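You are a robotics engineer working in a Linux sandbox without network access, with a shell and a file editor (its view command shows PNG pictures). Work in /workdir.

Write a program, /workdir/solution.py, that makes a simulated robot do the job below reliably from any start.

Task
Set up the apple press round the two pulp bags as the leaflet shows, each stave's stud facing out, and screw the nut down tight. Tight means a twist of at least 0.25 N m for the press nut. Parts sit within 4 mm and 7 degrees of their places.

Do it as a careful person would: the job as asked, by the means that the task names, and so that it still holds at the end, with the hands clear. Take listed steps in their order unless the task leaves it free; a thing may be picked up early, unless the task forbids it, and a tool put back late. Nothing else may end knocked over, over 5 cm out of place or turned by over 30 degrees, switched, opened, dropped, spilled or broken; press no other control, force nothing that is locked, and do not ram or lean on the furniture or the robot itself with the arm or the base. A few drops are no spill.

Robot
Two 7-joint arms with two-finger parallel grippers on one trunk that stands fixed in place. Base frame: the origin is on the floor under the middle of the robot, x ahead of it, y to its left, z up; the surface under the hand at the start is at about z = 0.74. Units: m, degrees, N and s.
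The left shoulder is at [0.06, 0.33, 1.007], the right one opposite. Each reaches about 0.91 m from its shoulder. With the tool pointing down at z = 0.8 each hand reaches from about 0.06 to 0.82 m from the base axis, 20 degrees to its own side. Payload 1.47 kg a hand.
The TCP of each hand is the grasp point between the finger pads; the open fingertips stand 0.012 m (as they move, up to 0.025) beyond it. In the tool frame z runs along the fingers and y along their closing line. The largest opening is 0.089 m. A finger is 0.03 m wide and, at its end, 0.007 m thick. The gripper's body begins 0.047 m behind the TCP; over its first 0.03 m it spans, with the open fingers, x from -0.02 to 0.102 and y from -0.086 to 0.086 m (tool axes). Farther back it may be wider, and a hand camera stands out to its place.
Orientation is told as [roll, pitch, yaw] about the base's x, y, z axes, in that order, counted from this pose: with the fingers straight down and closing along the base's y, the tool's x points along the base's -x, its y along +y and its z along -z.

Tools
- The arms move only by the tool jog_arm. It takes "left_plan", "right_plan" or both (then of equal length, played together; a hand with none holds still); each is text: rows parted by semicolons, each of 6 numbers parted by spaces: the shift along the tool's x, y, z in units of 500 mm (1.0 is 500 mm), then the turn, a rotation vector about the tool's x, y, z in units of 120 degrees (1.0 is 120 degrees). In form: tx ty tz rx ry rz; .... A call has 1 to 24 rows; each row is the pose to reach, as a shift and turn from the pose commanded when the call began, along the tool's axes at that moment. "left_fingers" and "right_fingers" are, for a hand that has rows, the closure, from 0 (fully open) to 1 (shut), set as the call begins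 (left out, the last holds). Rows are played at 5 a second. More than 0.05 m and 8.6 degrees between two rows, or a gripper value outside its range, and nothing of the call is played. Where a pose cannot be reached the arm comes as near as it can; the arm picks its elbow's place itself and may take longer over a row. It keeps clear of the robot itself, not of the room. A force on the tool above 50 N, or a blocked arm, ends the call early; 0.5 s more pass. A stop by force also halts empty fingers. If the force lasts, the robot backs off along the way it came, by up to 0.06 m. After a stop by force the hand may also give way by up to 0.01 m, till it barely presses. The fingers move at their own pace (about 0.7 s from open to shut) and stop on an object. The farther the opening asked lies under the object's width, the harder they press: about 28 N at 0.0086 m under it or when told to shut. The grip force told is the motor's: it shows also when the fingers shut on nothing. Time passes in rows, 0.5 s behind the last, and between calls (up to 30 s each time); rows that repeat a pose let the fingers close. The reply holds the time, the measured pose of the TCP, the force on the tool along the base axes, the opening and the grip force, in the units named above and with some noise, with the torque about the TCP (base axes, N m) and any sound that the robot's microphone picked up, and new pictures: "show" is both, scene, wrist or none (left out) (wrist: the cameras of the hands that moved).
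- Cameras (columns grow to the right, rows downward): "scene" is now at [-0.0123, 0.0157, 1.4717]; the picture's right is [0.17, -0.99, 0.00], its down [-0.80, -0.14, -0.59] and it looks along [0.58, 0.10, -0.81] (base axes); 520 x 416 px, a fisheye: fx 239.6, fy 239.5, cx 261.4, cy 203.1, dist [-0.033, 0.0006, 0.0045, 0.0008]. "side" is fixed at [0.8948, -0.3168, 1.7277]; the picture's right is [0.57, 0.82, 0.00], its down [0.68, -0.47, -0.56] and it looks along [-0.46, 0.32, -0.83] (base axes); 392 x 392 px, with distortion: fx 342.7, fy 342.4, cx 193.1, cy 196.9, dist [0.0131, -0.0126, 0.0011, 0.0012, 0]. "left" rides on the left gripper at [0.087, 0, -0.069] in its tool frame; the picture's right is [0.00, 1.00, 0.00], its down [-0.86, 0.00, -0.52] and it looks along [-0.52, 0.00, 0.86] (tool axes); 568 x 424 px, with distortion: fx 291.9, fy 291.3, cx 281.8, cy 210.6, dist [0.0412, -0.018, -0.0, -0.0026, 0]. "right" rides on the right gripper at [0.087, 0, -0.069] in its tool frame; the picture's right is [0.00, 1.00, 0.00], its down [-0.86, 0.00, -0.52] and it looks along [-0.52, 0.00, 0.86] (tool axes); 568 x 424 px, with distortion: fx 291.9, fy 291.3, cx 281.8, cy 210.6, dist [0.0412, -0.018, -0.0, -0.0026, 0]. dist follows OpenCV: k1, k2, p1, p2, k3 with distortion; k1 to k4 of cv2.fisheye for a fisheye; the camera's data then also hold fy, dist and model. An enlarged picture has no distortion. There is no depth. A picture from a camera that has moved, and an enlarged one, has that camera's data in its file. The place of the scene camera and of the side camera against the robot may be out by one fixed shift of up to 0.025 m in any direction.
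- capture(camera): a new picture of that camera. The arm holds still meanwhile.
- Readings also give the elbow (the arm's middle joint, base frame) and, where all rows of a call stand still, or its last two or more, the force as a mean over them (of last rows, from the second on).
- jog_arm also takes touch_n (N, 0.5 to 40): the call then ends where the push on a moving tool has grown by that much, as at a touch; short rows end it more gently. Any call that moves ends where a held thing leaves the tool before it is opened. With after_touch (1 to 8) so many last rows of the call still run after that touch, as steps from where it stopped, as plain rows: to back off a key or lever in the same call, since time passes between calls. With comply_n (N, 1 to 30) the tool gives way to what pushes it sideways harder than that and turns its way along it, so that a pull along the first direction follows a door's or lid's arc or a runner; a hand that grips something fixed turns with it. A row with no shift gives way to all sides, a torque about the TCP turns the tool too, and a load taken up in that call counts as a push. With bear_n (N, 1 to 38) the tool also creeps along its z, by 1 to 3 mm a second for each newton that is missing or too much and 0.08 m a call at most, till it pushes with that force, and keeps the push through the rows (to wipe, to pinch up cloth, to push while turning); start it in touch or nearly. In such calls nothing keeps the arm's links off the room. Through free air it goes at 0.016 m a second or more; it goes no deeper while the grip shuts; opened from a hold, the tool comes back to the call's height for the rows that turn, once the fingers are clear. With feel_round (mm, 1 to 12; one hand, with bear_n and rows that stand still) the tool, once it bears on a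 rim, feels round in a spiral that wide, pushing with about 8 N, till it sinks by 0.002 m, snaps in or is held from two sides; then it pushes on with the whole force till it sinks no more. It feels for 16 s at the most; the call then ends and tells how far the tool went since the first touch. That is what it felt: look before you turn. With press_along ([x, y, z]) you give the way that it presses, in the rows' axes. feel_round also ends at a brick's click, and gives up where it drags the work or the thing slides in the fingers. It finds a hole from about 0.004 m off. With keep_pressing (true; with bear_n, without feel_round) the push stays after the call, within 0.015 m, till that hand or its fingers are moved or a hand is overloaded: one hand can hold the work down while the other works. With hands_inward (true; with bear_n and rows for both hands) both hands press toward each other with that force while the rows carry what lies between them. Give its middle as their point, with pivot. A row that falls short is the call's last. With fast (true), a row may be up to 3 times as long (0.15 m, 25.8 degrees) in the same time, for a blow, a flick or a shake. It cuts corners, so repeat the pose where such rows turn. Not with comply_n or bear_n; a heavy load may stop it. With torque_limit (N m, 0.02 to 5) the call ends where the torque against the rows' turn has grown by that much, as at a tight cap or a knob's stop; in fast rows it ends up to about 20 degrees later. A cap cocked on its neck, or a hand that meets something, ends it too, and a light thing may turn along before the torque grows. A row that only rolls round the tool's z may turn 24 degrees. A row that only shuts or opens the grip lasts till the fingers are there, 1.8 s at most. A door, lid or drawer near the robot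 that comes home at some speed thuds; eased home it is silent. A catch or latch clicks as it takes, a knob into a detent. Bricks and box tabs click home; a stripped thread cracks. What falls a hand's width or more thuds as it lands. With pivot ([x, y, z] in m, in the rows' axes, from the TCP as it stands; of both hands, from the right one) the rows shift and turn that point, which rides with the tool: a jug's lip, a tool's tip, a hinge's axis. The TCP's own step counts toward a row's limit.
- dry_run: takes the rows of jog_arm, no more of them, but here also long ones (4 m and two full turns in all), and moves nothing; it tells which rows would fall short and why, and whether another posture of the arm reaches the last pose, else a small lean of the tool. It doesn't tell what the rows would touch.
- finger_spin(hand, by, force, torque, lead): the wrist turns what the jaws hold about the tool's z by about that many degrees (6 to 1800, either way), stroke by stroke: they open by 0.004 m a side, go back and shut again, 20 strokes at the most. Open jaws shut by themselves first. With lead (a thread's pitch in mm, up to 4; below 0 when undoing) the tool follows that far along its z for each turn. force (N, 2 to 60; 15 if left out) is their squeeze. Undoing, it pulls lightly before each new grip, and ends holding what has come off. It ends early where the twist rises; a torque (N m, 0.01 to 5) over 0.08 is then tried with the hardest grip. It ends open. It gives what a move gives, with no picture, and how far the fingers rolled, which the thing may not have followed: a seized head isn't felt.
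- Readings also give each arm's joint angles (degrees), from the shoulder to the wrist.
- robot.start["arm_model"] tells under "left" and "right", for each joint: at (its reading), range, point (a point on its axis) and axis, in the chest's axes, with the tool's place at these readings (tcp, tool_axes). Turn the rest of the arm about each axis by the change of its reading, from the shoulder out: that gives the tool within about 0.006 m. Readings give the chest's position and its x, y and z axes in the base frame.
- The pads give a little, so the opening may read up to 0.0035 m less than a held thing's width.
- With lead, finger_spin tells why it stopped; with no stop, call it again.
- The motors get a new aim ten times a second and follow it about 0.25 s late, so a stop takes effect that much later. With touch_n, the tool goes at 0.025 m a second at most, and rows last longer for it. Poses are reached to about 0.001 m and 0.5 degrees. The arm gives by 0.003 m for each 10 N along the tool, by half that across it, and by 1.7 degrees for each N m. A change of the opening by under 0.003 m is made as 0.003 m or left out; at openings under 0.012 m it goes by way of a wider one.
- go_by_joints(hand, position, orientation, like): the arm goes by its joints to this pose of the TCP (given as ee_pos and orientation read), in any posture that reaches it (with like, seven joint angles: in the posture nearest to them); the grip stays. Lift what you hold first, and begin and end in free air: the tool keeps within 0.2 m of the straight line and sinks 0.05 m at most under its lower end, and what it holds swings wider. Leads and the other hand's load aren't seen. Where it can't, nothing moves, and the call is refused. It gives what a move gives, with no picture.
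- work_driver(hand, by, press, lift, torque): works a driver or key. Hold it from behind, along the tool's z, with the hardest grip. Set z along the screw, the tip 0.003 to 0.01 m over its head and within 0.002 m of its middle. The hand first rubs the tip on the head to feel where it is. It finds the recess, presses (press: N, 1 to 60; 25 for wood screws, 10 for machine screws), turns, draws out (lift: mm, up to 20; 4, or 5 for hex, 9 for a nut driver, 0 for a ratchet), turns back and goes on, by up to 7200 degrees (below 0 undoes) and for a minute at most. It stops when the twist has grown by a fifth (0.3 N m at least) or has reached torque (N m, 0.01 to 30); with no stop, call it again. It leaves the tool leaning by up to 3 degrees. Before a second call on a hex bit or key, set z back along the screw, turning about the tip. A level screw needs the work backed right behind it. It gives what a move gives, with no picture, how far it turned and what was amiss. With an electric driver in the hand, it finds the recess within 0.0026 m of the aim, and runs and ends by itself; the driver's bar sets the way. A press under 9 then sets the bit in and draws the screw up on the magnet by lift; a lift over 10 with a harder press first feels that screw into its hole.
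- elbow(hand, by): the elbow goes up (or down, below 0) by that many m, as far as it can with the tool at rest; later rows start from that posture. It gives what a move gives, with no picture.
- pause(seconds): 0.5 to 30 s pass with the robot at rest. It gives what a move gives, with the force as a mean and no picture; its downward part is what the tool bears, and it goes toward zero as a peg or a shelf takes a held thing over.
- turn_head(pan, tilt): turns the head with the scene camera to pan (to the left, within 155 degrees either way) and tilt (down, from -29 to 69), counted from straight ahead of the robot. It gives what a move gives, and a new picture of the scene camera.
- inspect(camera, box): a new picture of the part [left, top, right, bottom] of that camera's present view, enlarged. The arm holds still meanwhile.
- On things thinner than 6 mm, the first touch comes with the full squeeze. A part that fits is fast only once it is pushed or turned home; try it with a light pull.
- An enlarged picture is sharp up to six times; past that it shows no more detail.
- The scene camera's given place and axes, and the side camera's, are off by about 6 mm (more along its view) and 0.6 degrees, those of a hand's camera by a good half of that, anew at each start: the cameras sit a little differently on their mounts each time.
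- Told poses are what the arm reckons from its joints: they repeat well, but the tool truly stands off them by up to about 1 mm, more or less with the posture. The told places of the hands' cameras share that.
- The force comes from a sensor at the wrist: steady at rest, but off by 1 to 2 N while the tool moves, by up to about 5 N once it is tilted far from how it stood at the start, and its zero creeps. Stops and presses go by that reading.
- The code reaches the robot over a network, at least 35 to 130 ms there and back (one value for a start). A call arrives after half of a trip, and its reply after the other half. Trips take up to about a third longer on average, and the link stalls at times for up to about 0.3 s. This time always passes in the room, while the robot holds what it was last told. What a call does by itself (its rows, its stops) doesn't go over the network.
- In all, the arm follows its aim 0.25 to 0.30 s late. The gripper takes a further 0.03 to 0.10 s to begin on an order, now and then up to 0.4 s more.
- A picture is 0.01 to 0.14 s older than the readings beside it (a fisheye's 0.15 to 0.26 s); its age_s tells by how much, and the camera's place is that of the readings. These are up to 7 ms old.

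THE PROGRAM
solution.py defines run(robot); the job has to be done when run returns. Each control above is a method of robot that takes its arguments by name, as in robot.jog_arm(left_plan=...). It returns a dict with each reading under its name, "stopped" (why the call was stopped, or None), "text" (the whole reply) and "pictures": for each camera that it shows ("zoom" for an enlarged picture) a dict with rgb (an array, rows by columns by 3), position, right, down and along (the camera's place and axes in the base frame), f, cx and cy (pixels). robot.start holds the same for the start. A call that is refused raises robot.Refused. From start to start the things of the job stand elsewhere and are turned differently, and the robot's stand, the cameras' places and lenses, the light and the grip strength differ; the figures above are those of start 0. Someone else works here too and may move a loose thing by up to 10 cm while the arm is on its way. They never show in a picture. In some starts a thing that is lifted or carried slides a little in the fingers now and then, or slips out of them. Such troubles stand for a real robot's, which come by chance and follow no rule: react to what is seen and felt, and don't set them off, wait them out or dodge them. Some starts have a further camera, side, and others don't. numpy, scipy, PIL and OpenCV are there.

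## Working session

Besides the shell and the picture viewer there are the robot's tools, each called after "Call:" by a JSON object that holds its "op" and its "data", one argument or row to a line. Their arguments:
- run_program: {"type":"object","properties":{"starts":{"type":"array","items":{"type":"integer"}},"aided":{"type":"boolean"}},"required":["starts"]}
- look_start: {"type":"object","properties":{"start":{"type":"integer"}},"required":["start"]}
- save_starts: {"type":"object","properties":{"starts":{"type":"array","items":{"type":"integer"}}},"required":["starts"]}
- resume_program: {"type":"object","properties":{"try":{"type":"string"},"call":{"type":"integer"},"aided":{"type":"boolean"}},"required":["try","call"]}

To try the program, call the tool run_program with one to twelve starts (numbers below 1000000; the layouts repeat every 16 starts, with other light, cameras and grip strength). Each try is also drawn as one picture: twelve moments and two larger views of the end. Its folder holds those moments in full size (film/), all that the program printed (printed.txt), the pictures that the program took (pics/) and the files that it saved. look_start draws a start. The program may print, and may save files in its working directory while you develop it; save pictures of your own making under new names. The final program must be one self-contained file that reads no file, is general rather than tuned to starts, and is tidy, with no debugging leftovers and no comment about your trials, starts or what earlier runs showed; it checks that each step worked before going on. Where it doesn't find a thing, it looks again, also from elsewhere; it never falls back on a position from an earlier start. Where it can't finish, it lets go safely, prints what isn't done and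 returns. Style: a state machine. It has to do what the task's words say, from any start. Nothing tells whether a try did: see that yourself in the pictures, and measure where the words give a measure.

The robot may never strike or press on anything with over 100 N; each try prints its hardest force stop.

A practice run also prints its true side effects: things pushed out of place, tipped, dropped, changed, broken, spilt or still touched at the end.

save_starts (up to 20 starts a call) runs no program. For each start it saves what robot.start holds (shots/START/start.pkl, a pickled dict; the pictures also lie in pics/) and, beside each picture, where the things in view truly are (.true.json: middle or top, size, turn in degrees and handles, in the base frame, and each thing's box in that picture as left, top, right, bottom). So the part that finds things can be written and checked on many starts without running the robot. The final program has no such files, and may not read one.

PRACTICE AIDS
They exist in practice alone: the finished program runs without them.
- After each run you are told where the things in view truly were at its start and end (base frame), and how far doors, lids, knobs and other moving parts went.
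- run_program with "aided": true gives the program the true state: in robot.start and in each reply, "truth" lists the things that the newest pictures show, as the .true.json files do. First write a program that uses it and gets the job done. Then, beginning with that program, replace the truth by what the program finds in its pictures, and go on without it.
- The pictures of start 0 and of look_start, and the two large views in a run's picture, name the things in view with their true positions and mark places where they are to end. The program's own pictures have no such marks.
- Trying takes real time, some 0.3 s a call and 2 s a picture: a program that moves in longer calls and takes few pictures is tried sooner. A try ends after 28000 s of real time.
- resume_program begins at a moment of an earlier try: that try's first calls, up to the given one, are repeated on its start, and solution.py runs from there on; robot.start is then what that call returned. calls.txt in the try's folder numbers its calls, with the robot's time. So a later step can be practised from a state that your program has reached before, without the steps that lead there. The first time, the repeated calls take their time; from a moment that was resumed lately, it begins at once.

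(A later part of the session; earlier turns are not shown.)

```bash
cd /workdir; cat src/d_search.py src/e_kinds.py
```

```text
# ---------------------------------------------------------------- finding things by their colours

WOOD, PALE, RED, WHITE, GREY = np.eye(5, dtype=np.float32)
CELL = 4 * MM


def tones(rgb, glare=0.0):
    """Redness, yellowness and lightness on a log scale; `glare` undoes how a camera flattens bright colours."""
    rgb = np.clip(rgb, 0, 255)
    red, green, blue = np.moveaxis(np.log(rgb + 6) - glare * np.log(1 - rgb / 262), -1, 0)
    return np.stack([red - green, green - blue, (red + green + blue) / 3])


def commonest_colour(views):
    """The bench's colour as these views show most of it."""
    spots = np.mgrid[0.3:0.7:0.01, -0.55:0.55:0.01, TABLE:TABLE + 0.5].reshape(3, -1).T
    found = np.vstack([sample(view.smooth, view.project(spots[view.shows(spots)])[0][None])[0] for view in views])
    hues, near = tones(found)[:2].T, np.full(len(found), True)
    for within in (0.12, 0.08):
        near = np.linalg.norm(hues - np.median(hues[near], 0), axis=1) < within
    return np.median(found[near], 0)


def relative_tones(view, rgb, glare=0.0):
    """Tones of rows of pixels against the bench's commonest colour."""
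    return tones(rgb, glare) - tones(view.camera.bench_colour, glare)[:, None, None]


def bare_bench(view):
    """The bench's colour round each pixel, in sun or shade: a median of the pixels nearby that may be bench.

    The other pixels' votes cancel out, but for a few that go to the commonest colour. An enlarged picture
    may be full of wooden parts, so nothing there counts as bench that is as yellow as they are.
    """
    scale = max(view.pose[2, 3] - TABLE, 0.1) / (6 * MM * view.f)
    cells = cv2.resize(view.smooth, None, fx=scale, fy=scale, interpolation=cv2.INTER_AREA)
    red, yellow, light = relative_tones(view, cells)
    yellowest = 0.04 if view.f > 1.05 * view.camera.f else 0.22
    is_bench = (abs(red - 0.3 * yellow) < 0.06) & (abs(light - 3 * yellow) < 0.45)
    is_bench &= (yellow > -0.22) & (yellow < yellowest)
    others = np.resize([*[[0] * 3, [255] * 3] * 3, view.camera.bench_colour], cells.shape)
    votes = np.where(is_bench[..., None], cells, others).round().astype(np.uint8)
    return cv2.resize(np.float32(cv2.medianBlur(votes, 33)), view.size.tolist())


def silhouette(view, solids, T, grow):
    mask = np.zeros(view.size[::-1], np.uint8)
    for piece in solids.pieces:
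        corners, depth = view.project(place(T, piece))
        if (depth > 0.01).any():
            cv2.fillConvexPoly(mask, cv2.convexHull(corners[depth > 0.01].round().astype(np.int32)), 1)
    return cv2.dilate(mask, np.ones((2 * grow + 1,) * 2)) > 0


@functools.lru_cache(20)
def colours(view):
    """How much each pixel looks like each colour."""
    def ramp(x, start, end):
        return np.clip((x - start) / (end - start), 0, 1)
    bench = bare_bench(view)
    red, yellow, _ = tones(view.smooth, 0.2) - tones(bench, 0.2)
    wood = (ramp(yellow + 0.6 * red, 0.115, 0.215) * ramp(red - 0.45 * yellow, -0.25, -0.15)
            * ramp(red - yellow, 0.35, 0.2))
    red, yellow, light = tones(view.smooth) - tones(bench)
    pale = ramp(light, -0.2, 0.1) * ramp(red, 0.01, -0.05) * ramp(yellow - red, 0.025, 0.085)
    white = ramp(light, -0.3, 0.0) * ramp(red + yellow, -0.08, -0.16)
    grey = ramp(red + yellow, -0.08, -0.22) * ramp(light, 0.2, 0.0)
    return np.dstack([wood, pale, ramp(red - yellow, 0.15, 0.4), white, grey]).astype(np.float16)


def unexplained(view, colour, known):
    """A colour's share in each pixel and that pixel's weight, leaving out the fingers and known parts.

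    Grey counts in thin lines only.
    """
    maps = colours(view).astype(np.float32)
    share = np.minimum(maps @ colour, 1)
    weight = np.float32(~silhouette(view, fingers(whole_mm(view.opening)), view.tool, 4))
    if colour is GREY:
        share = cv2.morphologyEx(share, cv2.MORPH_TOPHAT, np.ones((int(view.f / 12),) * 2))
    for part in known:
        mask = silhouette(view, *part.body, 1)
        weight[mask] *= np.clip(1 - maps[mask] @ (part.kind.colour > 0), 0, 1)
    return np.dstack([share * weight, weight])


def coverage(shape, T, colour, views, blockers, alike=()):
    """The share of a shape that has its colour just inside its edges, and not from alike bodies behind it."""
    points, found = place(T, shape.points - 2 * MM * unit(shape.normals + shape.others)), []
    for view in views:
        seen = points[view.shows(points, 3, blockers)]
        columns, rows = view.project(seen)[0].round().astype(int).T
        own = view.shows(2 * seen - view.pose[:3, 3], 3, alike)
        found += list(np.minimum(colours(view)[rows, columns] @ colour, 1) * own)
    return sum(found) / (len(found) + 1)


class Rest:
    """A way for a shape to lie over the origin, and the turns to try it in.

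    The part of the shape that tells it best lies higher than `above` and at an x under `before`.
    """

    def __init__(self, shape, span, step, tipped=np.eye(4), height=0.0, above=0.0, before=1.0):
        middle, lowest = place(tipped, shape.middle), place(tipped, shape.corners)[:, 2].min()
        self.shape, self.pose = shape, shift(-middle[0], -middle[1], height - lowest) @ tipped
        self.yaws, self.above, self.before = np.arange(0, span, step) - span // 2, above, before

    def probes(self):
        """Some points inside the shape, and some a little outside that it seldom covers from above."""
        points = self.shape.scatter(20000, 8 * MM)
        points = points[(place(self.pose, points)[:, 2] > self.above) & (points[:, 0] < self.before)]
        distance = self.shape.distance(points)
        inside, outside = points[distance < -0.5 * MM], points[(distance > 3 * MM) & (distance < 8 * MM)][:600]
        eyes = place(inverse(self.pose), level(circle(0.25, 8, 22), 0.45))
        covered = np.mean([self.shape.hides(eye, 2 * outside - eye) for eye in eyes], 0)
        return place(self.pose, inside[:48]), place(self.pose, outside[covered < 0.55][:64])


class Space:
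    """A grid over a part of the bench that tells in what share of the views each cell has a colour."""

    def __init__(self, views, low, high, colour, known):
        self.low = np.array([*low, TABLE])
        self.size = np.ceil(np.subtract(high, low) / CELL).astype(int)
        self.maps = [(view, unexplained(view, colour, known)) for view in views]
        self.layers = {}

    def layer(self, k):
        if k not in self.layers:
            grid = np.array([[0, CELL, self.low[0]], [CELL, 0, self.low[1]], [0, 0, TABLE + k * CELL], [0, 0, 1]])
            total = sum(cv2.warpPerspective(maps, view.lens @ inverse(view.pose)[:3] @ grid, self.size[::-1].tolist(),
                                            flags=cv2.INTER_LINEAR | cv2.WARP_INVERSE_MAP) for view, maps in self.maps)
            self.layers[k] = total[..., 0] / (total[..., 1] + 0.5)
        return self.layers[k]

    def likeness(self, inside, outside):
        """For each place on the bench, how full of the colour the inside probes are and how free the others."""
        edge = int(abs(np.vstack([inside, outside])).max() / CELL) + 2
        shares = np.zeros((2, *self.size + 2 * edge), np.float32)
        for share, points in zip(shares, (inside, outside)):
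            for i, j, k in np.round(points / CELL).astype(int):
                share[edge - i:, edge - j:][:self.size[0], :self.size[1]] += self.layer(k)
            share /= len(points)
        return (shares[0] ** 2 * (1 - shares[1]))[edge:-edge, edge:-edge]

    def guesses(self, rests):
        """The likeliest places for a shape in turn, each as a list of poses with the best first."""
        stances = [turn(Z, yaw) @ rest.pose for rest in rests for yaw in rest.yaws]
        maps, best = np.empty((len(stances), *self.size), np.float16), 0
        for k, (rest, yaw) in enumerate((rest, yaw) for rest in rests for yaw in rest.yaws):
            maps[k] = likeness = self.likeness(*(turned(points, yaw) for points in rest.probes))
            best = np.maximum(best, likeness)
        peaks = np.argwhere((best == ndimage.maximum_filter(best, 5)) & (best > 0.05))
        for peak in sorted(peaks, key=lambda peak: -best[tuple(peak)]):
            corner = np.maximum(peak - 2, 0)
            near = maps[:, corner[0]:peak[0] + 3, corner[1]:peak[1] + 3]
            poses = []
            for k in np.argsort(-near.max((1, 2)))[:12]:
                cell = corner + np.unravel_index(near[k].argmax(), near[k].shape)
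                poses.append(shift(self.low + [*cell * CELL, 0]) @ stances[k])
            yield poses


def best_views(views, point, count):
    """The views that show a point largest and nearest to their middle."""
    def merit(view):
        x = place(inverse(view.pose), point)
        return view.f * x[2] / (x @ x)
    return sorted((view for view in views if view.shows(point[None])[0]), key=merit, reverse=True)[:count]


# ---------------------------------------------------------------- the kinds of things

class Grasp:
    """A way to hold a part, from where the fingertips' middle goes (millimetres, in the part's frame).

    The fingers may stop short of that by up to `short`; `cost` tells how much other grasps are preferred.
    As they shut, they turn the part by `roll` about its z axis.
    """

    def __init__(self, tip, closing, way, width, short, cost, roll):
        self.width, self.short, self.cost, self.roll = width * MM, short * MM, cost, turn(Z, roll)
        self.pose = self.roll @ frame(np.multiply(tip, MM), closing, way) @ shift(0, 0, -fingertip(self.width))


def grasps(tip, closing, way, width, lean=0, short=0, cost=0.0, roll=0):
    """A grasp that leans about its closing line, with the hand either way round."""
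    way = turn(closing, lean)[:3, :3] @ way
    return [Grasp(tip, side * closing, way, width, short, cost + abs(lean) / 60, roll) for side in (1, -1)]


def stave_grasps():
    """By the faces at the top end, as a stave is set in; the same at the bottom end; and all other ways."""
    setting, reverse = (
        joined(*[grasps((0, side * aside, end * (56 - depth)), X, -end * Z, 10, side * end * lean,
                        cost=abs(lean - 21) / 40)
                 for side in (1, -1) for lean, depth, aside in ((21, 18, 4), (28, 17, 6), (16, 16, 0), (36, 11, 6))])
        for end in (1, -1))
    for grasp in setting + reverse:
        seen_end_on = inverse(grasp.pose)[0, 3] < 0
        grasp.cost += 1.2 * seen_end_on
    flat = joined(*[grasps((face * (6.5 - abs(lean) / 5), 0, z), Y, face * X, 30, lean, 6, abs(z + 4) / 25)
                    for face in (1, -1) for z in (-4, 4, -12, 12, -22, 22, -34, 34, -46, 46)
                    for lean in (0, 14, -14, 28, -28) if abs(z) < 40 or face * lean * z <= 0])
    on_edge = joined(*[grasps((0, edge * 8, z), X, edge * Y, 10, lean, 6, 0.3)
                       for edge in (1, -1) for z in (-4, -22, -40) for lean in (0, 25, -25)])
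    steep = joined(*[grasps((0, 0, z), Y, face * X, 30, lean, 0, 0.2 + abs(z + 8) / 25)
                     for face in (1, -1) for z in (-8, -24, -40, 30) for lean in (45, -45, 65, -65)])
    askew = joined(*[grasps((face * (4 - abs(lean) / 5), 0, z), Y, face * X, 30, lean, 3, 1 + abs(z + 4) / 25, roll)
                     for face in (1, -1) for z in (-4, 14, -22, 36, -40)
                     for lean in (0, 14, -14) for roll in (14, -14)])
    return setting, reverse, flat + on_edge + steep + askew


def bag_grasps():
    """From the top, as a bag is set in; and by top and bottom, for a bag that has tipped over."""
    setting = joined(*[grasps((30, side * aside, 56), X, -Z, 38, -side * lean, cost=(aside - 24) / 10)
                       for side in (1, -1) for aside in (24, 26) for lean in (10, 22)])
    lying = joined(*[grasps((x - face * lean / 5, side * 23, 40), Z, face * X, 80, -side * face * lean, 6)
                     for x, face in ((40, 1), (14, -1)) for side in (1, -1) for lean in (0, 20)])
    return setting, lying


def hoop_grasps():
    """By an ear, as near to the ring as can be: the hoop's weight all but turns it in the fingers."""
    return joined(*[grasps((0, side * out, 1.5 + abs(lean) / 4), X, -Z, 18, lean, 2, abs(lean) / 15)
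                    for side in (1, -1) for lean, out in ((0, 89.3), (15, 91), (-15, 91))])


def plate_grasps():
    return joined(*[grasps((x, 0, z), Y, -Z, 68, lean, cost=cost) for x, z, lean, cost in (
        (19, 27, 12, 0), (19, 30, 0, 0.3), (16, 30, 12, 0.4), (17, 31, 24, 0.4), (17, 33, -12, 0.8))])


def bridge_grasps():
    return joined(*[grasps((0, y, 7 + abs(lean) / 5), X, -Z, 40, lean, 6, abs(y) / 30)
                    for y in (0, 20, -20, 36, -36) for lean in (0, 20, -20)])


def corner_grasps(closings, width, short):
    """With the fingers' corners, the hand leaning well aside: to get a small part out from beside the press."""
    return joined(*[grasps(1.3 * Z + 15 * np.sign(lean) * place(turn(closing, lean), np.cross(Z, closing)),
                           closing, -Z, width, lean, short, 1)
                    for closing in closings for lean in (25, -25, 40, -40, 55, -55)])


def turns(step, span=360):
    return [turn(Z, a) for a in range(0, span, step)]


class Kind:
    """What all parts of one kind have in common.

    `rests` are the ways they may lie, and `tipped` more such ways after a fall. `sure` is the quality of a
    fit that leaves no doubt, and `lookalikes` are small changes of pose that a fit may have missed. `seats`
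    lists their places on the press, each in all its turns. A part is lined up at `entry` from its seat, in
    its own frame, and then goes straight down, held by one of the `setting` grasps; on its way it is measured
    at the `halts` over the entry. `slack` is the room to leave at each open finger, and `stances` are the ways
    to put a part down. A part that stops less than `leeway` over its seat slips in by itself, and the fingers
    need no room for the last `drop` of the way. It is carried at `speed` at the most.
    """

    def __init__(self, name, shape, count, colour, rests, sure=0.6, lookalikes=(), seats=(), entry=(0, 0, 0),
                 setting=(), other=(), slack=(4.5, 3, 2), stances=(np.eye(4),), leeway=4, drop=0, halts=(0,),
                 speed=np.inf, tipped=()):
        self.name, self.shape, self.count, self.colour, self.rests = name, shape, count, colour, rests
        self.sure, self.lookalikes, self.seats, self.entry = sure, lookalikes, seats, np.multiply(entry, MM)
        self.setting, self.grasps, self.slack = setting, [*setting, *other], np.multiply(slack, MM)
        self.stances, self.leeway, self.drop = stances, leeway * MM, drop * MM
        self.halts, self.speed, self.tipped = np.multiply(halts, MM), speed, tipped


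def seats_at(height, *groups):
    return [[raised(T, height * MM) for T in group] for group in groups]


STAVE_RESTS = [Rest(BOARD, 180, 7.5, turn(Y, 90), height * MM) for height in (3, 16)] + [
    Rest(BOARD, 360, 7.5 if slope < 40 else 15, turn(Y, 90 - slope), 2 * MM) for slope in (10, 20, 32, 48, 70)] + [
    Rest(BOARD, 180, 15), Rest(BOARD, 180, 7.5, turn(X, 90))]
STAVE_ROLLS = [shift(x * MM, 0, 0) for x in (-9, 9)] + [turn(Z, a) for a in (-25, 25, 90)]
STAVE_TWINS = [np.eye(4), turn(X, 180), turn(Y, 180), turn(Z, 180)]
STAVE_TOPS, STAVE_BOTTOMS, STAVE_SIDES = stave_grasps()
BAG_TWINS = [np.eye(4), shift(0, 0, 80 * MM) @ turn(X, 180)]
HALVES = [turn(Z, 90)], [turn(Z, -90)]

BASES = Kind('press base', PRESS, 1, RED, (), lookalikes=turns(6, 36))
LEAFLETS = Kind('leaflet', LEAFLET, 1, WHITE, [Rest(LEAFLET, 90, 2, before=30 * MM)], 0.55,
                [shift(x * MM, y * MM, 0) for x in (-10, 0, 10) for y in (-45, -30, -15, 0, 15, 30, 45)])
RACKS = Kind('rack', RACK, 2, PALE + 0.6 * WOOD, [Rest(RACK, 180, 4, above=20 * MM)],
             lookalikes=[shift(0, y * MM, 0) for y in (-48, -20, -10, 10, 20, 48)]
             + [shift(x * MM, 0, 0) for x in (-16, -8, 8, 16)])
TRAYS = Kind('tray', TRAY, 1, WHITE, [Rest(TRAY, 180, 6, above=6 * MM)], 0.58,
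             [turn(Z, 90)] + [shift(*by * MM, 0) for by in circle(10, 6)])
BAGS = Kind('bag', BAG, 2, PALE + 0.8 * WOOD, [Rest(BAG, 360, 8, height=2 * MM, above=68 * MM)], 0.5,
            [shift(-8 * MM, 0, 0), shift(8 * MM, 0, 0), shift(58 * MM, 0, 0) @ turn(Z, 180)]
            + [turn(Z, a) for a in (-36, -24, -12, 12, 24, 36)],
            seats_at(36, *HALVES), (12, 0, 26), *bag_grasps(), slack=(6, 4),
            tipped=[Rest(BAG, 180 if abs(a) == 90 else 360, 10, turn(Y, a), 2 * MM) for a in (-90, -48, -24, 18, 90)])
STAVES = Kind('stave', STAVE, 10, WOOD, STAVE_RESTS, 0.62,
              [shift(0, 0, z * MM) for z in (-18, -9, 9, 18)],
              seats_at(92, *[[turn(Z, a) @ shift(SOCKET_RADIUS, 0, 0)] for a in SOCKET_ANGLES]), (22, 0, 28),
              STAVE_TOPS, STAVE_BOTTOMS + STAVE_SIDES, stances=[turn(Y, a) for a in range(0, 360, 90)], leeway=11)
HOOPS = Kind('hoop', HOOP, 1, GREY, [Rest(HOOP, 180, 6)], 0.55, turns(10, 180), seats_at(123, turns(180)),
             (0, 0, 45), hoop_grasps(), leeway=8, halts=(90, 0), speed=0.06)
PLATES = Kind('half plate', PLATE, 2, WOOD, [Rest(PLATE, 360, 10)], 0.6, [shift(60 * MM, 0, 0) @ turn(Z, 180)],
              seats_at(116, *HALVES), (14, 0, 42), plate_grasps())
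BRIDGES = Kind('bridge', BRIDGE, 1, PALE + 0.5 * WOOD, [Rest(BRIDGE, 180, 7.5)], 0.6, (),
               seats_at(158, turns(180)), (0, 0, 62), bridge_grasps())
WASHERS = Kind('washer', WASHER, 1, WHITE, [Rest(WASHER, 1, 1)], 0.55, (), seats_at(182, turns(30)), (0, 0, 38),
               joined(*[grasps((0, 0, 1.3), T[:3, 0], -Z, 36, short=2) for T in turns(20, 180)]),
               corner_grasps([T[:3, 0] for T in turns(30, 180)], 36, 1), leeway=13, drop=6)
NUTS = Kind('nut', NUT, 1, RED, [Rest(NUT, 180, 12)], 0.55, turns(30, 180), seats_at(203, turns(30)),
            (0, 0, 17), grasps((0, 0, 4), X, -Z, 30, short=6) + grasps((0, 0, 6), Y, -Z, 58, short=4, cost=1),
            corner_grasps([X], 30, 6) + corner_grasps([Y], 58, 2))
KINDS = BASES, LEAFLETS, RACKS, BAGS, TRAYS, BRIDGES, HOOPS, WASHERS, NUTS, PLATES, STAVES

# The kinds that go from hand to hand, each with the grasps to take it by if no setting grasp is free.
PASSED = {STAVES: STAVE_BOTTOMS, BAGS: []}

# The leaflet's steps: a kind of part, and the seats to fill with it.
STEPS = [(BAGS, (0, 1)), (STAVES, range(5)), (STAVES, range(5, 10)), (HOOPS, (0,)), (PLATES, (0, 1)),
         (BRIDGES, (0,)), (WASHERS, (0,)), (NUTS, (0,))]
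```

```bash
cd /workdir; cat src/f_bench.py; cat dev/benchall.sh; cat tmp/benchall_new2.out
```

```text
# ---------------------------------------------------------------- what is known of the bench

MARGINS = 0.12, 0.04, -0.08
NUDGES = level(np.vstack([circle(9, 6), circle(16, 6, 30)]), 0) * MM
BRASS, WASHED_OUT, STUD_ROLLS = 0.38, 230, (-29.5, 29.5)
STUD_PROBES = STUD + MM * np.vstack([level(circle(radius, 6), x)[:, [2, 0, 1]]
                                     for x in (-1.5, 0, 1.5, 2.5) for radius in (1, 2.4)])


class Setback(Exception):
    """A step did not work out."""


class Part:
    """A thing on the bench, in a hand or in its seat."""

    def __init__(self, kind, T):
        self.kind, self.shape, self.pose = kind, kind.shape, T
        self.seat, self.stud_seen = None, False

    @property
    def middle(self):
        return place(self.pose, self.shape.middle)

    @property
    def body(self):
        return self.shape, self.pose


def overlaps(shape, T, others):
    """Whether a good bit of the shape would lie inside other things."""
    core = place(T, shape.core)
    return sum((other.distance(place(inverse(U), core)) < 0).sum() for other, U in others) > 0.1 * len(core)


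def sunk_in(solids, T, others):
    """How deep solids would lie in the bench or in other things."""
    return -gap(solids, T, others, min(0, place(T, solids.corners)[:, 2].min() - TABLE))


def rolled_on_stud(T):
    """The two ways for a stave that lies about level to rest on its stud and one long edge."""
    along = T[:3, 2] * [1, 1, 0]
    poses = [frame(T[:3, 3], np.cross(Z, along), along) @ turn(Z, a) for a in STUD_ROLLS if abs(T[2, 2]) < 0.3]
    return [raised(U, TABLE - place(U, BOARD.corners)[:, 2].min()) for U in poses]


def stud_marks(T, views, blockers):
    """How much like brass the spot for a stave's stud looks, in the views that show it and not in a glare."""
    points, marks = place(T, STUD_PROBES), []
    for view in views:
        rgb = sample(view.smooth, view.project(points)[0][None])
        rgb = rgb[:, view.shows(points, 3, [*blockers, (BOARD, T)]) & (rgb[0, :, 1] < WASHED_OUT)]
        if rgb.shape[1] >= 12:
            red, yellow, _ = relative_tones(view, rgb, 0.2)
            marks.append(np.percentile(yellow - 1.2 * red, 60))
    return marks


def lacks_stud(T, views, blockers=()):
    """Whether the spot for a stave's stud is in sight, and no view shows brass there."""
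    return max(stud_marks(T, views, blockers), default=BRASS) < BRASS


def find_stud(stave, views, blockers, resting=True):
    """Turns a stave's pose so that its stud is where the views show it, or else where it is likeliest.

    A stave that rests on its stud has that end a little higher.
    """
    twins = np.array([stave.pose @ twin for twin in STAVE_TWINS])
    marks = np.array([np.median(stud_marks(T, views, blockers) or np.nan) for T in twins])
    odds = 4 * twins[:, 2, 2] - twins[:, 2, 0] if resting and not stave.stud_seen else np.array([3, 0, 1, 2])
    limit = np.fmax.reduce(marks - 0.2, initial=BRASS)
    best = np.argmax(odds + 20 * (marks > limit) - 20 * (marks < limit))
    stave.stud_seen = (marks > limit).sum() == 1 or (stave.stud_seen and best == 0)
    stave.pose = twins[best]


def has_slid(before, fit, view):
    """Whether a stave that is seen edge-on shows its ends or its stud elsewhere than they were taken to be."""
    foot = np.linalg.norm(place(fit.pose - before, -STAVE_HALF * Z))
    return foot > 3.5 * MM or fit.found[0] < 0.75 * fit.due[0] or lacks_stud(fit.pose, [view])


class Bench:
    """The parts found so far."""

    def __init__(self):
        self.press = Part(BASES, on_table(0.5, 0, 0))
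        self.parts, self.vacated, self.dropped = [self.press], [], np.eye(4)

    def of(self, kind):
        return [part for part in self.parts if part.kind is kind]

    def loose(self, kind):
        return [part for part in self.of(kind) if part.seat is None]

    def seated(self, kind):
        return [part for part in self.of(kind) if part.seat is not None]

    def is_on_press(self, point):
        return np.linalg.norm((point - self.press.pose[:3, 3])[:2]) < 0.1 and point[2] > TABLE + PRESS_FLOOR

    def strays(self):
        """The parts that are on the press but not in a seat."""
        return [part for part in self.parts if part.seat is None and part.kind.grasps and self.is_on_press(part.middle)]

    def missing(self, kind):
        return kind.count - len(self.of(kind))

    def bodies(self, *spare):
        return [part.body for part in self.parts if part not in spare]

    def neighbours(self, parts):
        """The loose parts of other kinds that lie near any of these."""
        return [other for other in self.parts if other.seat is None and other.kind.grasps and other not in parts
                and gap(*other.body, [part.body for part in parts], 0.04) < 0.04]

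    def move_press(self, T):
        """Takes a new pose for the press, and for all that sits on it."""
        change, self.press.pose = T @ inverse(self.press.pose), T
        for part in self.parts:
            if part.seat is not None:
                part.pose = change @ part.pose

    def fit(self, kind, guesses, views, *spare):
        """The best fit of a resting part from any of the guesses, tried against its lookalikes.

        Height and tilt are fitted only where they are open, and from more than one view.
        """
        middle = place(guesses[0], kind.shape.middle)
        views = best_views(views, middle, 6) or views
        is_open = kind is STAVES or bool(kind.grasps) and (self.is_on_press(middle) or guesses[0][2, 2] < 0.99)
        free = is_open and len(views) > 1
        allowed = spread(8, 6, 6, 6, 10, 12) if free else spread(6, 6, 1, 0.3, 0.3, 8)
        lookalikes = [*kind.lookalikes, *(STAVE_ROLLS if free and kind is STAVES else ())]
        blockers, racks = self.bodies(*spare), [rack.body for rack in self.of(RACKS) if kind.grasps]

        def best(poses):
            fits = [Fit(kind.shape, T, views, allowed, (6, 4, 2.5, 1.5), blockers, own=free) for T in poses]
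            for fit in fits:
                fit.cover = coverage(kind.shape, fit.pose, kind.colour, views, blockers, racks)
                if kind.grasps and fit.quality > 0.5 * kind.sure:
                    fit.cover *= np.clip(2 - sunk_in(kind.rests[0].shape, fit.pose, blockers) / (3.5 * MM), 0, 1)
            return favouring(fits[0], fits[1:], 0.05 * (len(views) == 1))
        fit, merit = best(guesses), 0
        while lookalikes and fit.quality > 0.5 * kind.sure and fit.merit > merit + 0.05:
            rolled = rolled_on_stud(fit.pose) if kind is STAVES else []
            fit, merit = best([fit.pose, *(fit.pose @ change for change in lookalikes), *rolled]), fit.merit
        if kind is STAVES:
            fit.pose = raised(fit.pose, sunk_in(BOARD, fit.pose, ()))
        return fit

    def fit_on_spindle(self, nut, views):
        """The best fit of the nut at any height and turn on the spindle's thread."""
        guesses = [raised(self.press.pose, height * MM) @ T for height in (190, 196, 202) for T in turns(20, 180)]
        fits = [Fit(NUT, T, views, spread(2, 2, 3, 1, 1, 10), blockers=self.bodies(nut)) for T in guesses]
        fit = max(fits, key=lambda fit: fit.quality)
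        fit.cover = coverage(NUT, fit.pose, RED, views, self.bodies(nut))
        return fit

    def search(self, kind, guesses, views, effort):
        """Adds what the views show of the missing parts of a kind. More effort tries more, and asks less."""
        fits = []
        for poses in guesses:
            taken = [(kind.shape, fit.pose) for fit in fits if fit.convinces(kind.sure + MARGINS[0])]
            if len(taken) < self.missing(kind) + 1 and not overlaps(kind.shape, poses[0], taken):
                nudged = [shift(by) @ poses[0] for by in NUDGES[:6 * effort]]
                fits.append(self.fit(kind, poses[:4 + 4 * effort] + nudged, views))
        for fit in sorted(fits, key=lambda fit: -fit.merit):
            good = fit.convinces(kind.sure + MARGINS[effort])
            if good and self.missing(kind) and not overlaps(kind.shape, fit.pose, self.bodies()):
                self.add(Part(kind, fit.pose), views)

    def add(self, part, views):
        """Takes in a new-found part. A bag's ends look alike; it is taken to have tipped the shorter way."""
        if part.kind is STAVES:
            find_stud(part, views, self.bodies())
        if part.kind is BAGS:
            twins = [part.pose @ twin for twin in BAG_TWINS]
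            part.pose = max(twins, key=lambda T: 2 * round(T[2, 2]) + T[:3, 1] @ self.dropped[:3, 1])
        self.parts.append(part)

    def drop(self, part):
        self.parts.remove(part)
        self.dropped = part.pose

    def find_press(self, views):
        """Looks for the press base where it was, then all over; its sockets leave ten turns, its spout tells which."""
        before = self.press.pose
        fit = self.fit(BASES, [before], views, self.press)
        if not fit.convinces(BASES.sure):
            space = Space(views, (0.25, -0.45), (0.85, 0.45), RED, ())
            bowl, round_it = np.vstack([circle(radius, 48) for radius in (80, 95)]), circle(110, 64)
            likeness = space.likeness(level(bowl, 45) * MM, level(round_it, 50) * MM)
            spot = space.low[:2] + CELL * np.array(np.unravel_index(likeness.argmax(), likeness.shape))
            self.move_press(on_table(*spot, heading(before)))
            guesses = [on_table(*spot + by * MM, yaw) for by in (0, *circle(8, 6)) for yaw in (-12, 0, 12)]
            fit = self.fit(BASES, guesses, views, self.press)
        if not fit.convinces(0.45):
            self.move_press(before)
            raise Setback('the press base is not in sight')
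        self.move_press(max((fit.pose @ T for T in turns(36)), key=lambda T: coverage(SPOUT, T, RED, views, ())))

    def press_as_shown(self, view, hands=()):
        """The press's pose as a near view shows it; None if that shows it to have been moved."""
        fit = press_fit(self.press.pose, view, self.bodies(self.press) + list(hands))
        if fit.quality > BASES.sure:
            return fit.pose
        return self.press.pose if fit.count < 60 else None

    def is_seated(self, part, views):
        """Whether the views show a part near enough to its seat. The thin hoop has to fit closely."""
        fit = Fit(part.shape, part.pose, views, spread(3, 3, 3, 3, 3, 5), blockers=self.bodies(part))
        return (fit.quality > part.kind.sure + (0.05 if part.kind is HOOPS else -0.1)
                and apart(fit.pose, part.pose)[1] < 5.5
                and np.linalg.norm(place(fit.pose, part.shape.middle) - part.middle) < 3.5 * MM)

    def lean(self, stave, views):
        """How far the top of a seated stave stands out beyond its place; None if the views show it to be gone."""
        foot = shift(0, 0, -STAVE_HALF)
        fits = [Fit(STAVE, stave.pose @ foot @ turn(Y, angle) @ inverse(foot), views, spread(1, 1, 0.5, 0.5, 1, 1),
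                    (2.5, 1.5, 1), self.bodies(stave)) for angle in (0, -3, -5, 3, 5)]
        fit = favouring(fits[0], fits[1:], 0.08)
        if fit.count > 40 and coverage(STAVE, fit.pose, WOOD, views, self.bodies(stave)) < 0.4:
            return None
        return place(inverse(stave.pose) @ fit.pose, STAVE_HALF * Z)[0]

    def refit(self, part, views, margin):
        """Measures a resting part again; tells whether it is still about where it was."""
        fit = self.fit(part.kind, [part.pose], views, part) if part.seat is None else self.fit_on_spindle(part, views)
        if not fit.convinces(part.kind.sure + margin):
            return False
        part.pose = fit.pose
        if part.kind is STAVES:
            find_stud(part, views, self.bodies(part))
        return True

    def survey(self, views, low, high):
        """Measures the loose things that the views show again, and searches an area for those that are missing.

        Things that don't fit beyond doubt are searched for anew. What is only in the way is never forgotten.
        """
        def is_shown(part):
            outline = place(part.pose, part.shape.points[::5])
            return sum(view.shows(outline, 20, self.bodies(part)).mean() > 0.5 for view in views) >= 2
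        doubtful = [part for part in self.parts if part.seat is None and part.kind is not BASES
                    and is_shown(part) and not self.refit(part, views, MARGINS[0])]
        self.parts = [part for part in self.parts if part not in doubtful]
        for effort, kind in itertools.product(range(len(MARGINS)), KINDS):
            if self.missing(kind):
                rests = [*kind.rests, *(kind.tipped if effort else ())]
                likely = Space(views, low, high, kind.colour, self.parts).guesses(rests)
                guesses = [[part.pose] for part in doubtful if part.kind is kind]
                guesses += itertools.islice(likely, 2 * self.missing(kind) + 2 + 4 * effort)
                self.search(kind, guesses, views, effort)
        for part in doubtful:
            if not part.kind.grasps and self.missing(part.kind) and not overlaps(*part.body, self.bodies()):
                self.parts.append(part)

    def spans(self, spots):
        """Which spots lie among the things that stand on the bench, and so on its top."""
        hull = ConvexHull([part.middle[:2] for part in self.parts] + self.vacated).equations
        return (spots @ hull[:, :2].T + hull[:, 2]).max(-1) < 0
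#!/bin/bash
cd /workdir; export OMP_NUM_THREADS=1
ls runs | grep "${1:-^032\|^030\|^029\|^014}" | xargs -P 2 -n 3 python3 dev/bench.py 2>&1 | sort
030 1 35s | bag 62/93 bag 66/93
030 2 25s |
032 104 70s OFF bag [411. 143. 784.] 9 | leaf 68/98 bag 66/92 hoop 69/69 wash 68/89 nut 62/99 half 69/95 half 67/88 stav 64/97 stav 67/99 stav 67/98 stav 70/98 bag 41/88 stav 64/98
032 100 24s |
032 105 27s MISSING washer 1 |
032 101 29s | bag 68/92 stav 69/99
032 106 20s |
032 107 20s |
032 102 24s |
032 103 21s | bag 67/93
032 108 25s |
032 110 21s | bag 68/93 bag 68/84
032 111 29s | bag 65/97 bag 67/95
032 109 69s | bag 65/72 bag 65/70 stav 77/43 rack 78/49 hoop 61/60
033 208 27s |
033 210 26s | bag 69/92 bag 67/92
033 214 37s MISSING bag 1 | bag 67/95
033 215 20s |
033 211 21s |
034 209 19s |
033 212 26s | wash 64/87
034 219 25s | bag 69/93 hoop 69/66
034 216 38s | bag 68/90
034 220 26s |
034 217 35s MISSING washer 1 |
034 221 19s |
034 218 20s | bag 70/93
034 223 31s | bag 69/93
037 213 38s | bag 61/64 bag 62/54 half 68/79
034 226 25s |
034 230 20s | bag 68/96
037 222 25s | hoop 67/70
037 224 19s |
037 232 19s | nut 69/100
037 225 33s | hoop 67/66
037 233 47s MISSING bag 2 MISSING washer 1 |
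037 227 23s |
037 228 29s | bag 68/94 stav 67/99 stav 64/98
037 238 41s | bag 67/90 stav 67/100 stav 69/100
038 302 28s | hoop 69/67
037 239 39s OFF stave [350.  97. 750.] 12 | bag 67/95 bag 67/95 stav 65/77
038 303 31s |
038 300 36s |
038 304 21s |
038 301 19s | bag 69/93
038 308 22s |
038 305 59s MISSING bag 1 | bag 63/86 stav 63/94
038 309 21s | bag 63/93
038 306 23s |
041 310 32s | bag 61/91 bag 65/70
038 307 21s |
041 311 21s |
041 314 22s | bag 70/93
041 312 23s | bag 68/90 half 67/94
041 315 20s |
041 316 24s |
041 317 21s | bag 67/94 bag 69/94
041 313 62s MISSING washer 1 | bag 66/63 nut 69/100 stav 77/47 bag 62/70 hoop 66/57 stav 69/82 stav 67/78
047 401 28s | bag 64/76 bag 65/77
041 318 41s MISSING bag 1 | bag 65/87 stav 67/96
047 402 26s | bag 66/93 bag 66/94
041 319 38s MISSING bag 1 | bag 65/89
047 431 34s | bag 70/95 stav 70/89
047 410 49s | bag 65/88 half 66/74 stav 66/95 stav 65/87 bag 68/90
047 414 29s | bag 66/94 bag 69/93 half 69/93
047 439 43s | bag 69/58 stav 86/49 stav 79/43 bag 63/48 brid 81/41 rack 85/27
047 415 61s MISSING bag 1 | bag 59/94 nut 67/96 stav 69/85
047 423 22s | bag 70/92 bag 65/92
047 443 72s | bag 63/90 stav 68/74 stav 66/91 bag 67/88 half 64/91
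047 446 33s | bag 68/93 bag 66/86 stav 68/62 half 69/89
047 470 28s | bag 69/82 hoop 68/61
047 492 41s OFF stave [ 527. -389.  797.] 8 | bag 67/94 stav 54/71
```

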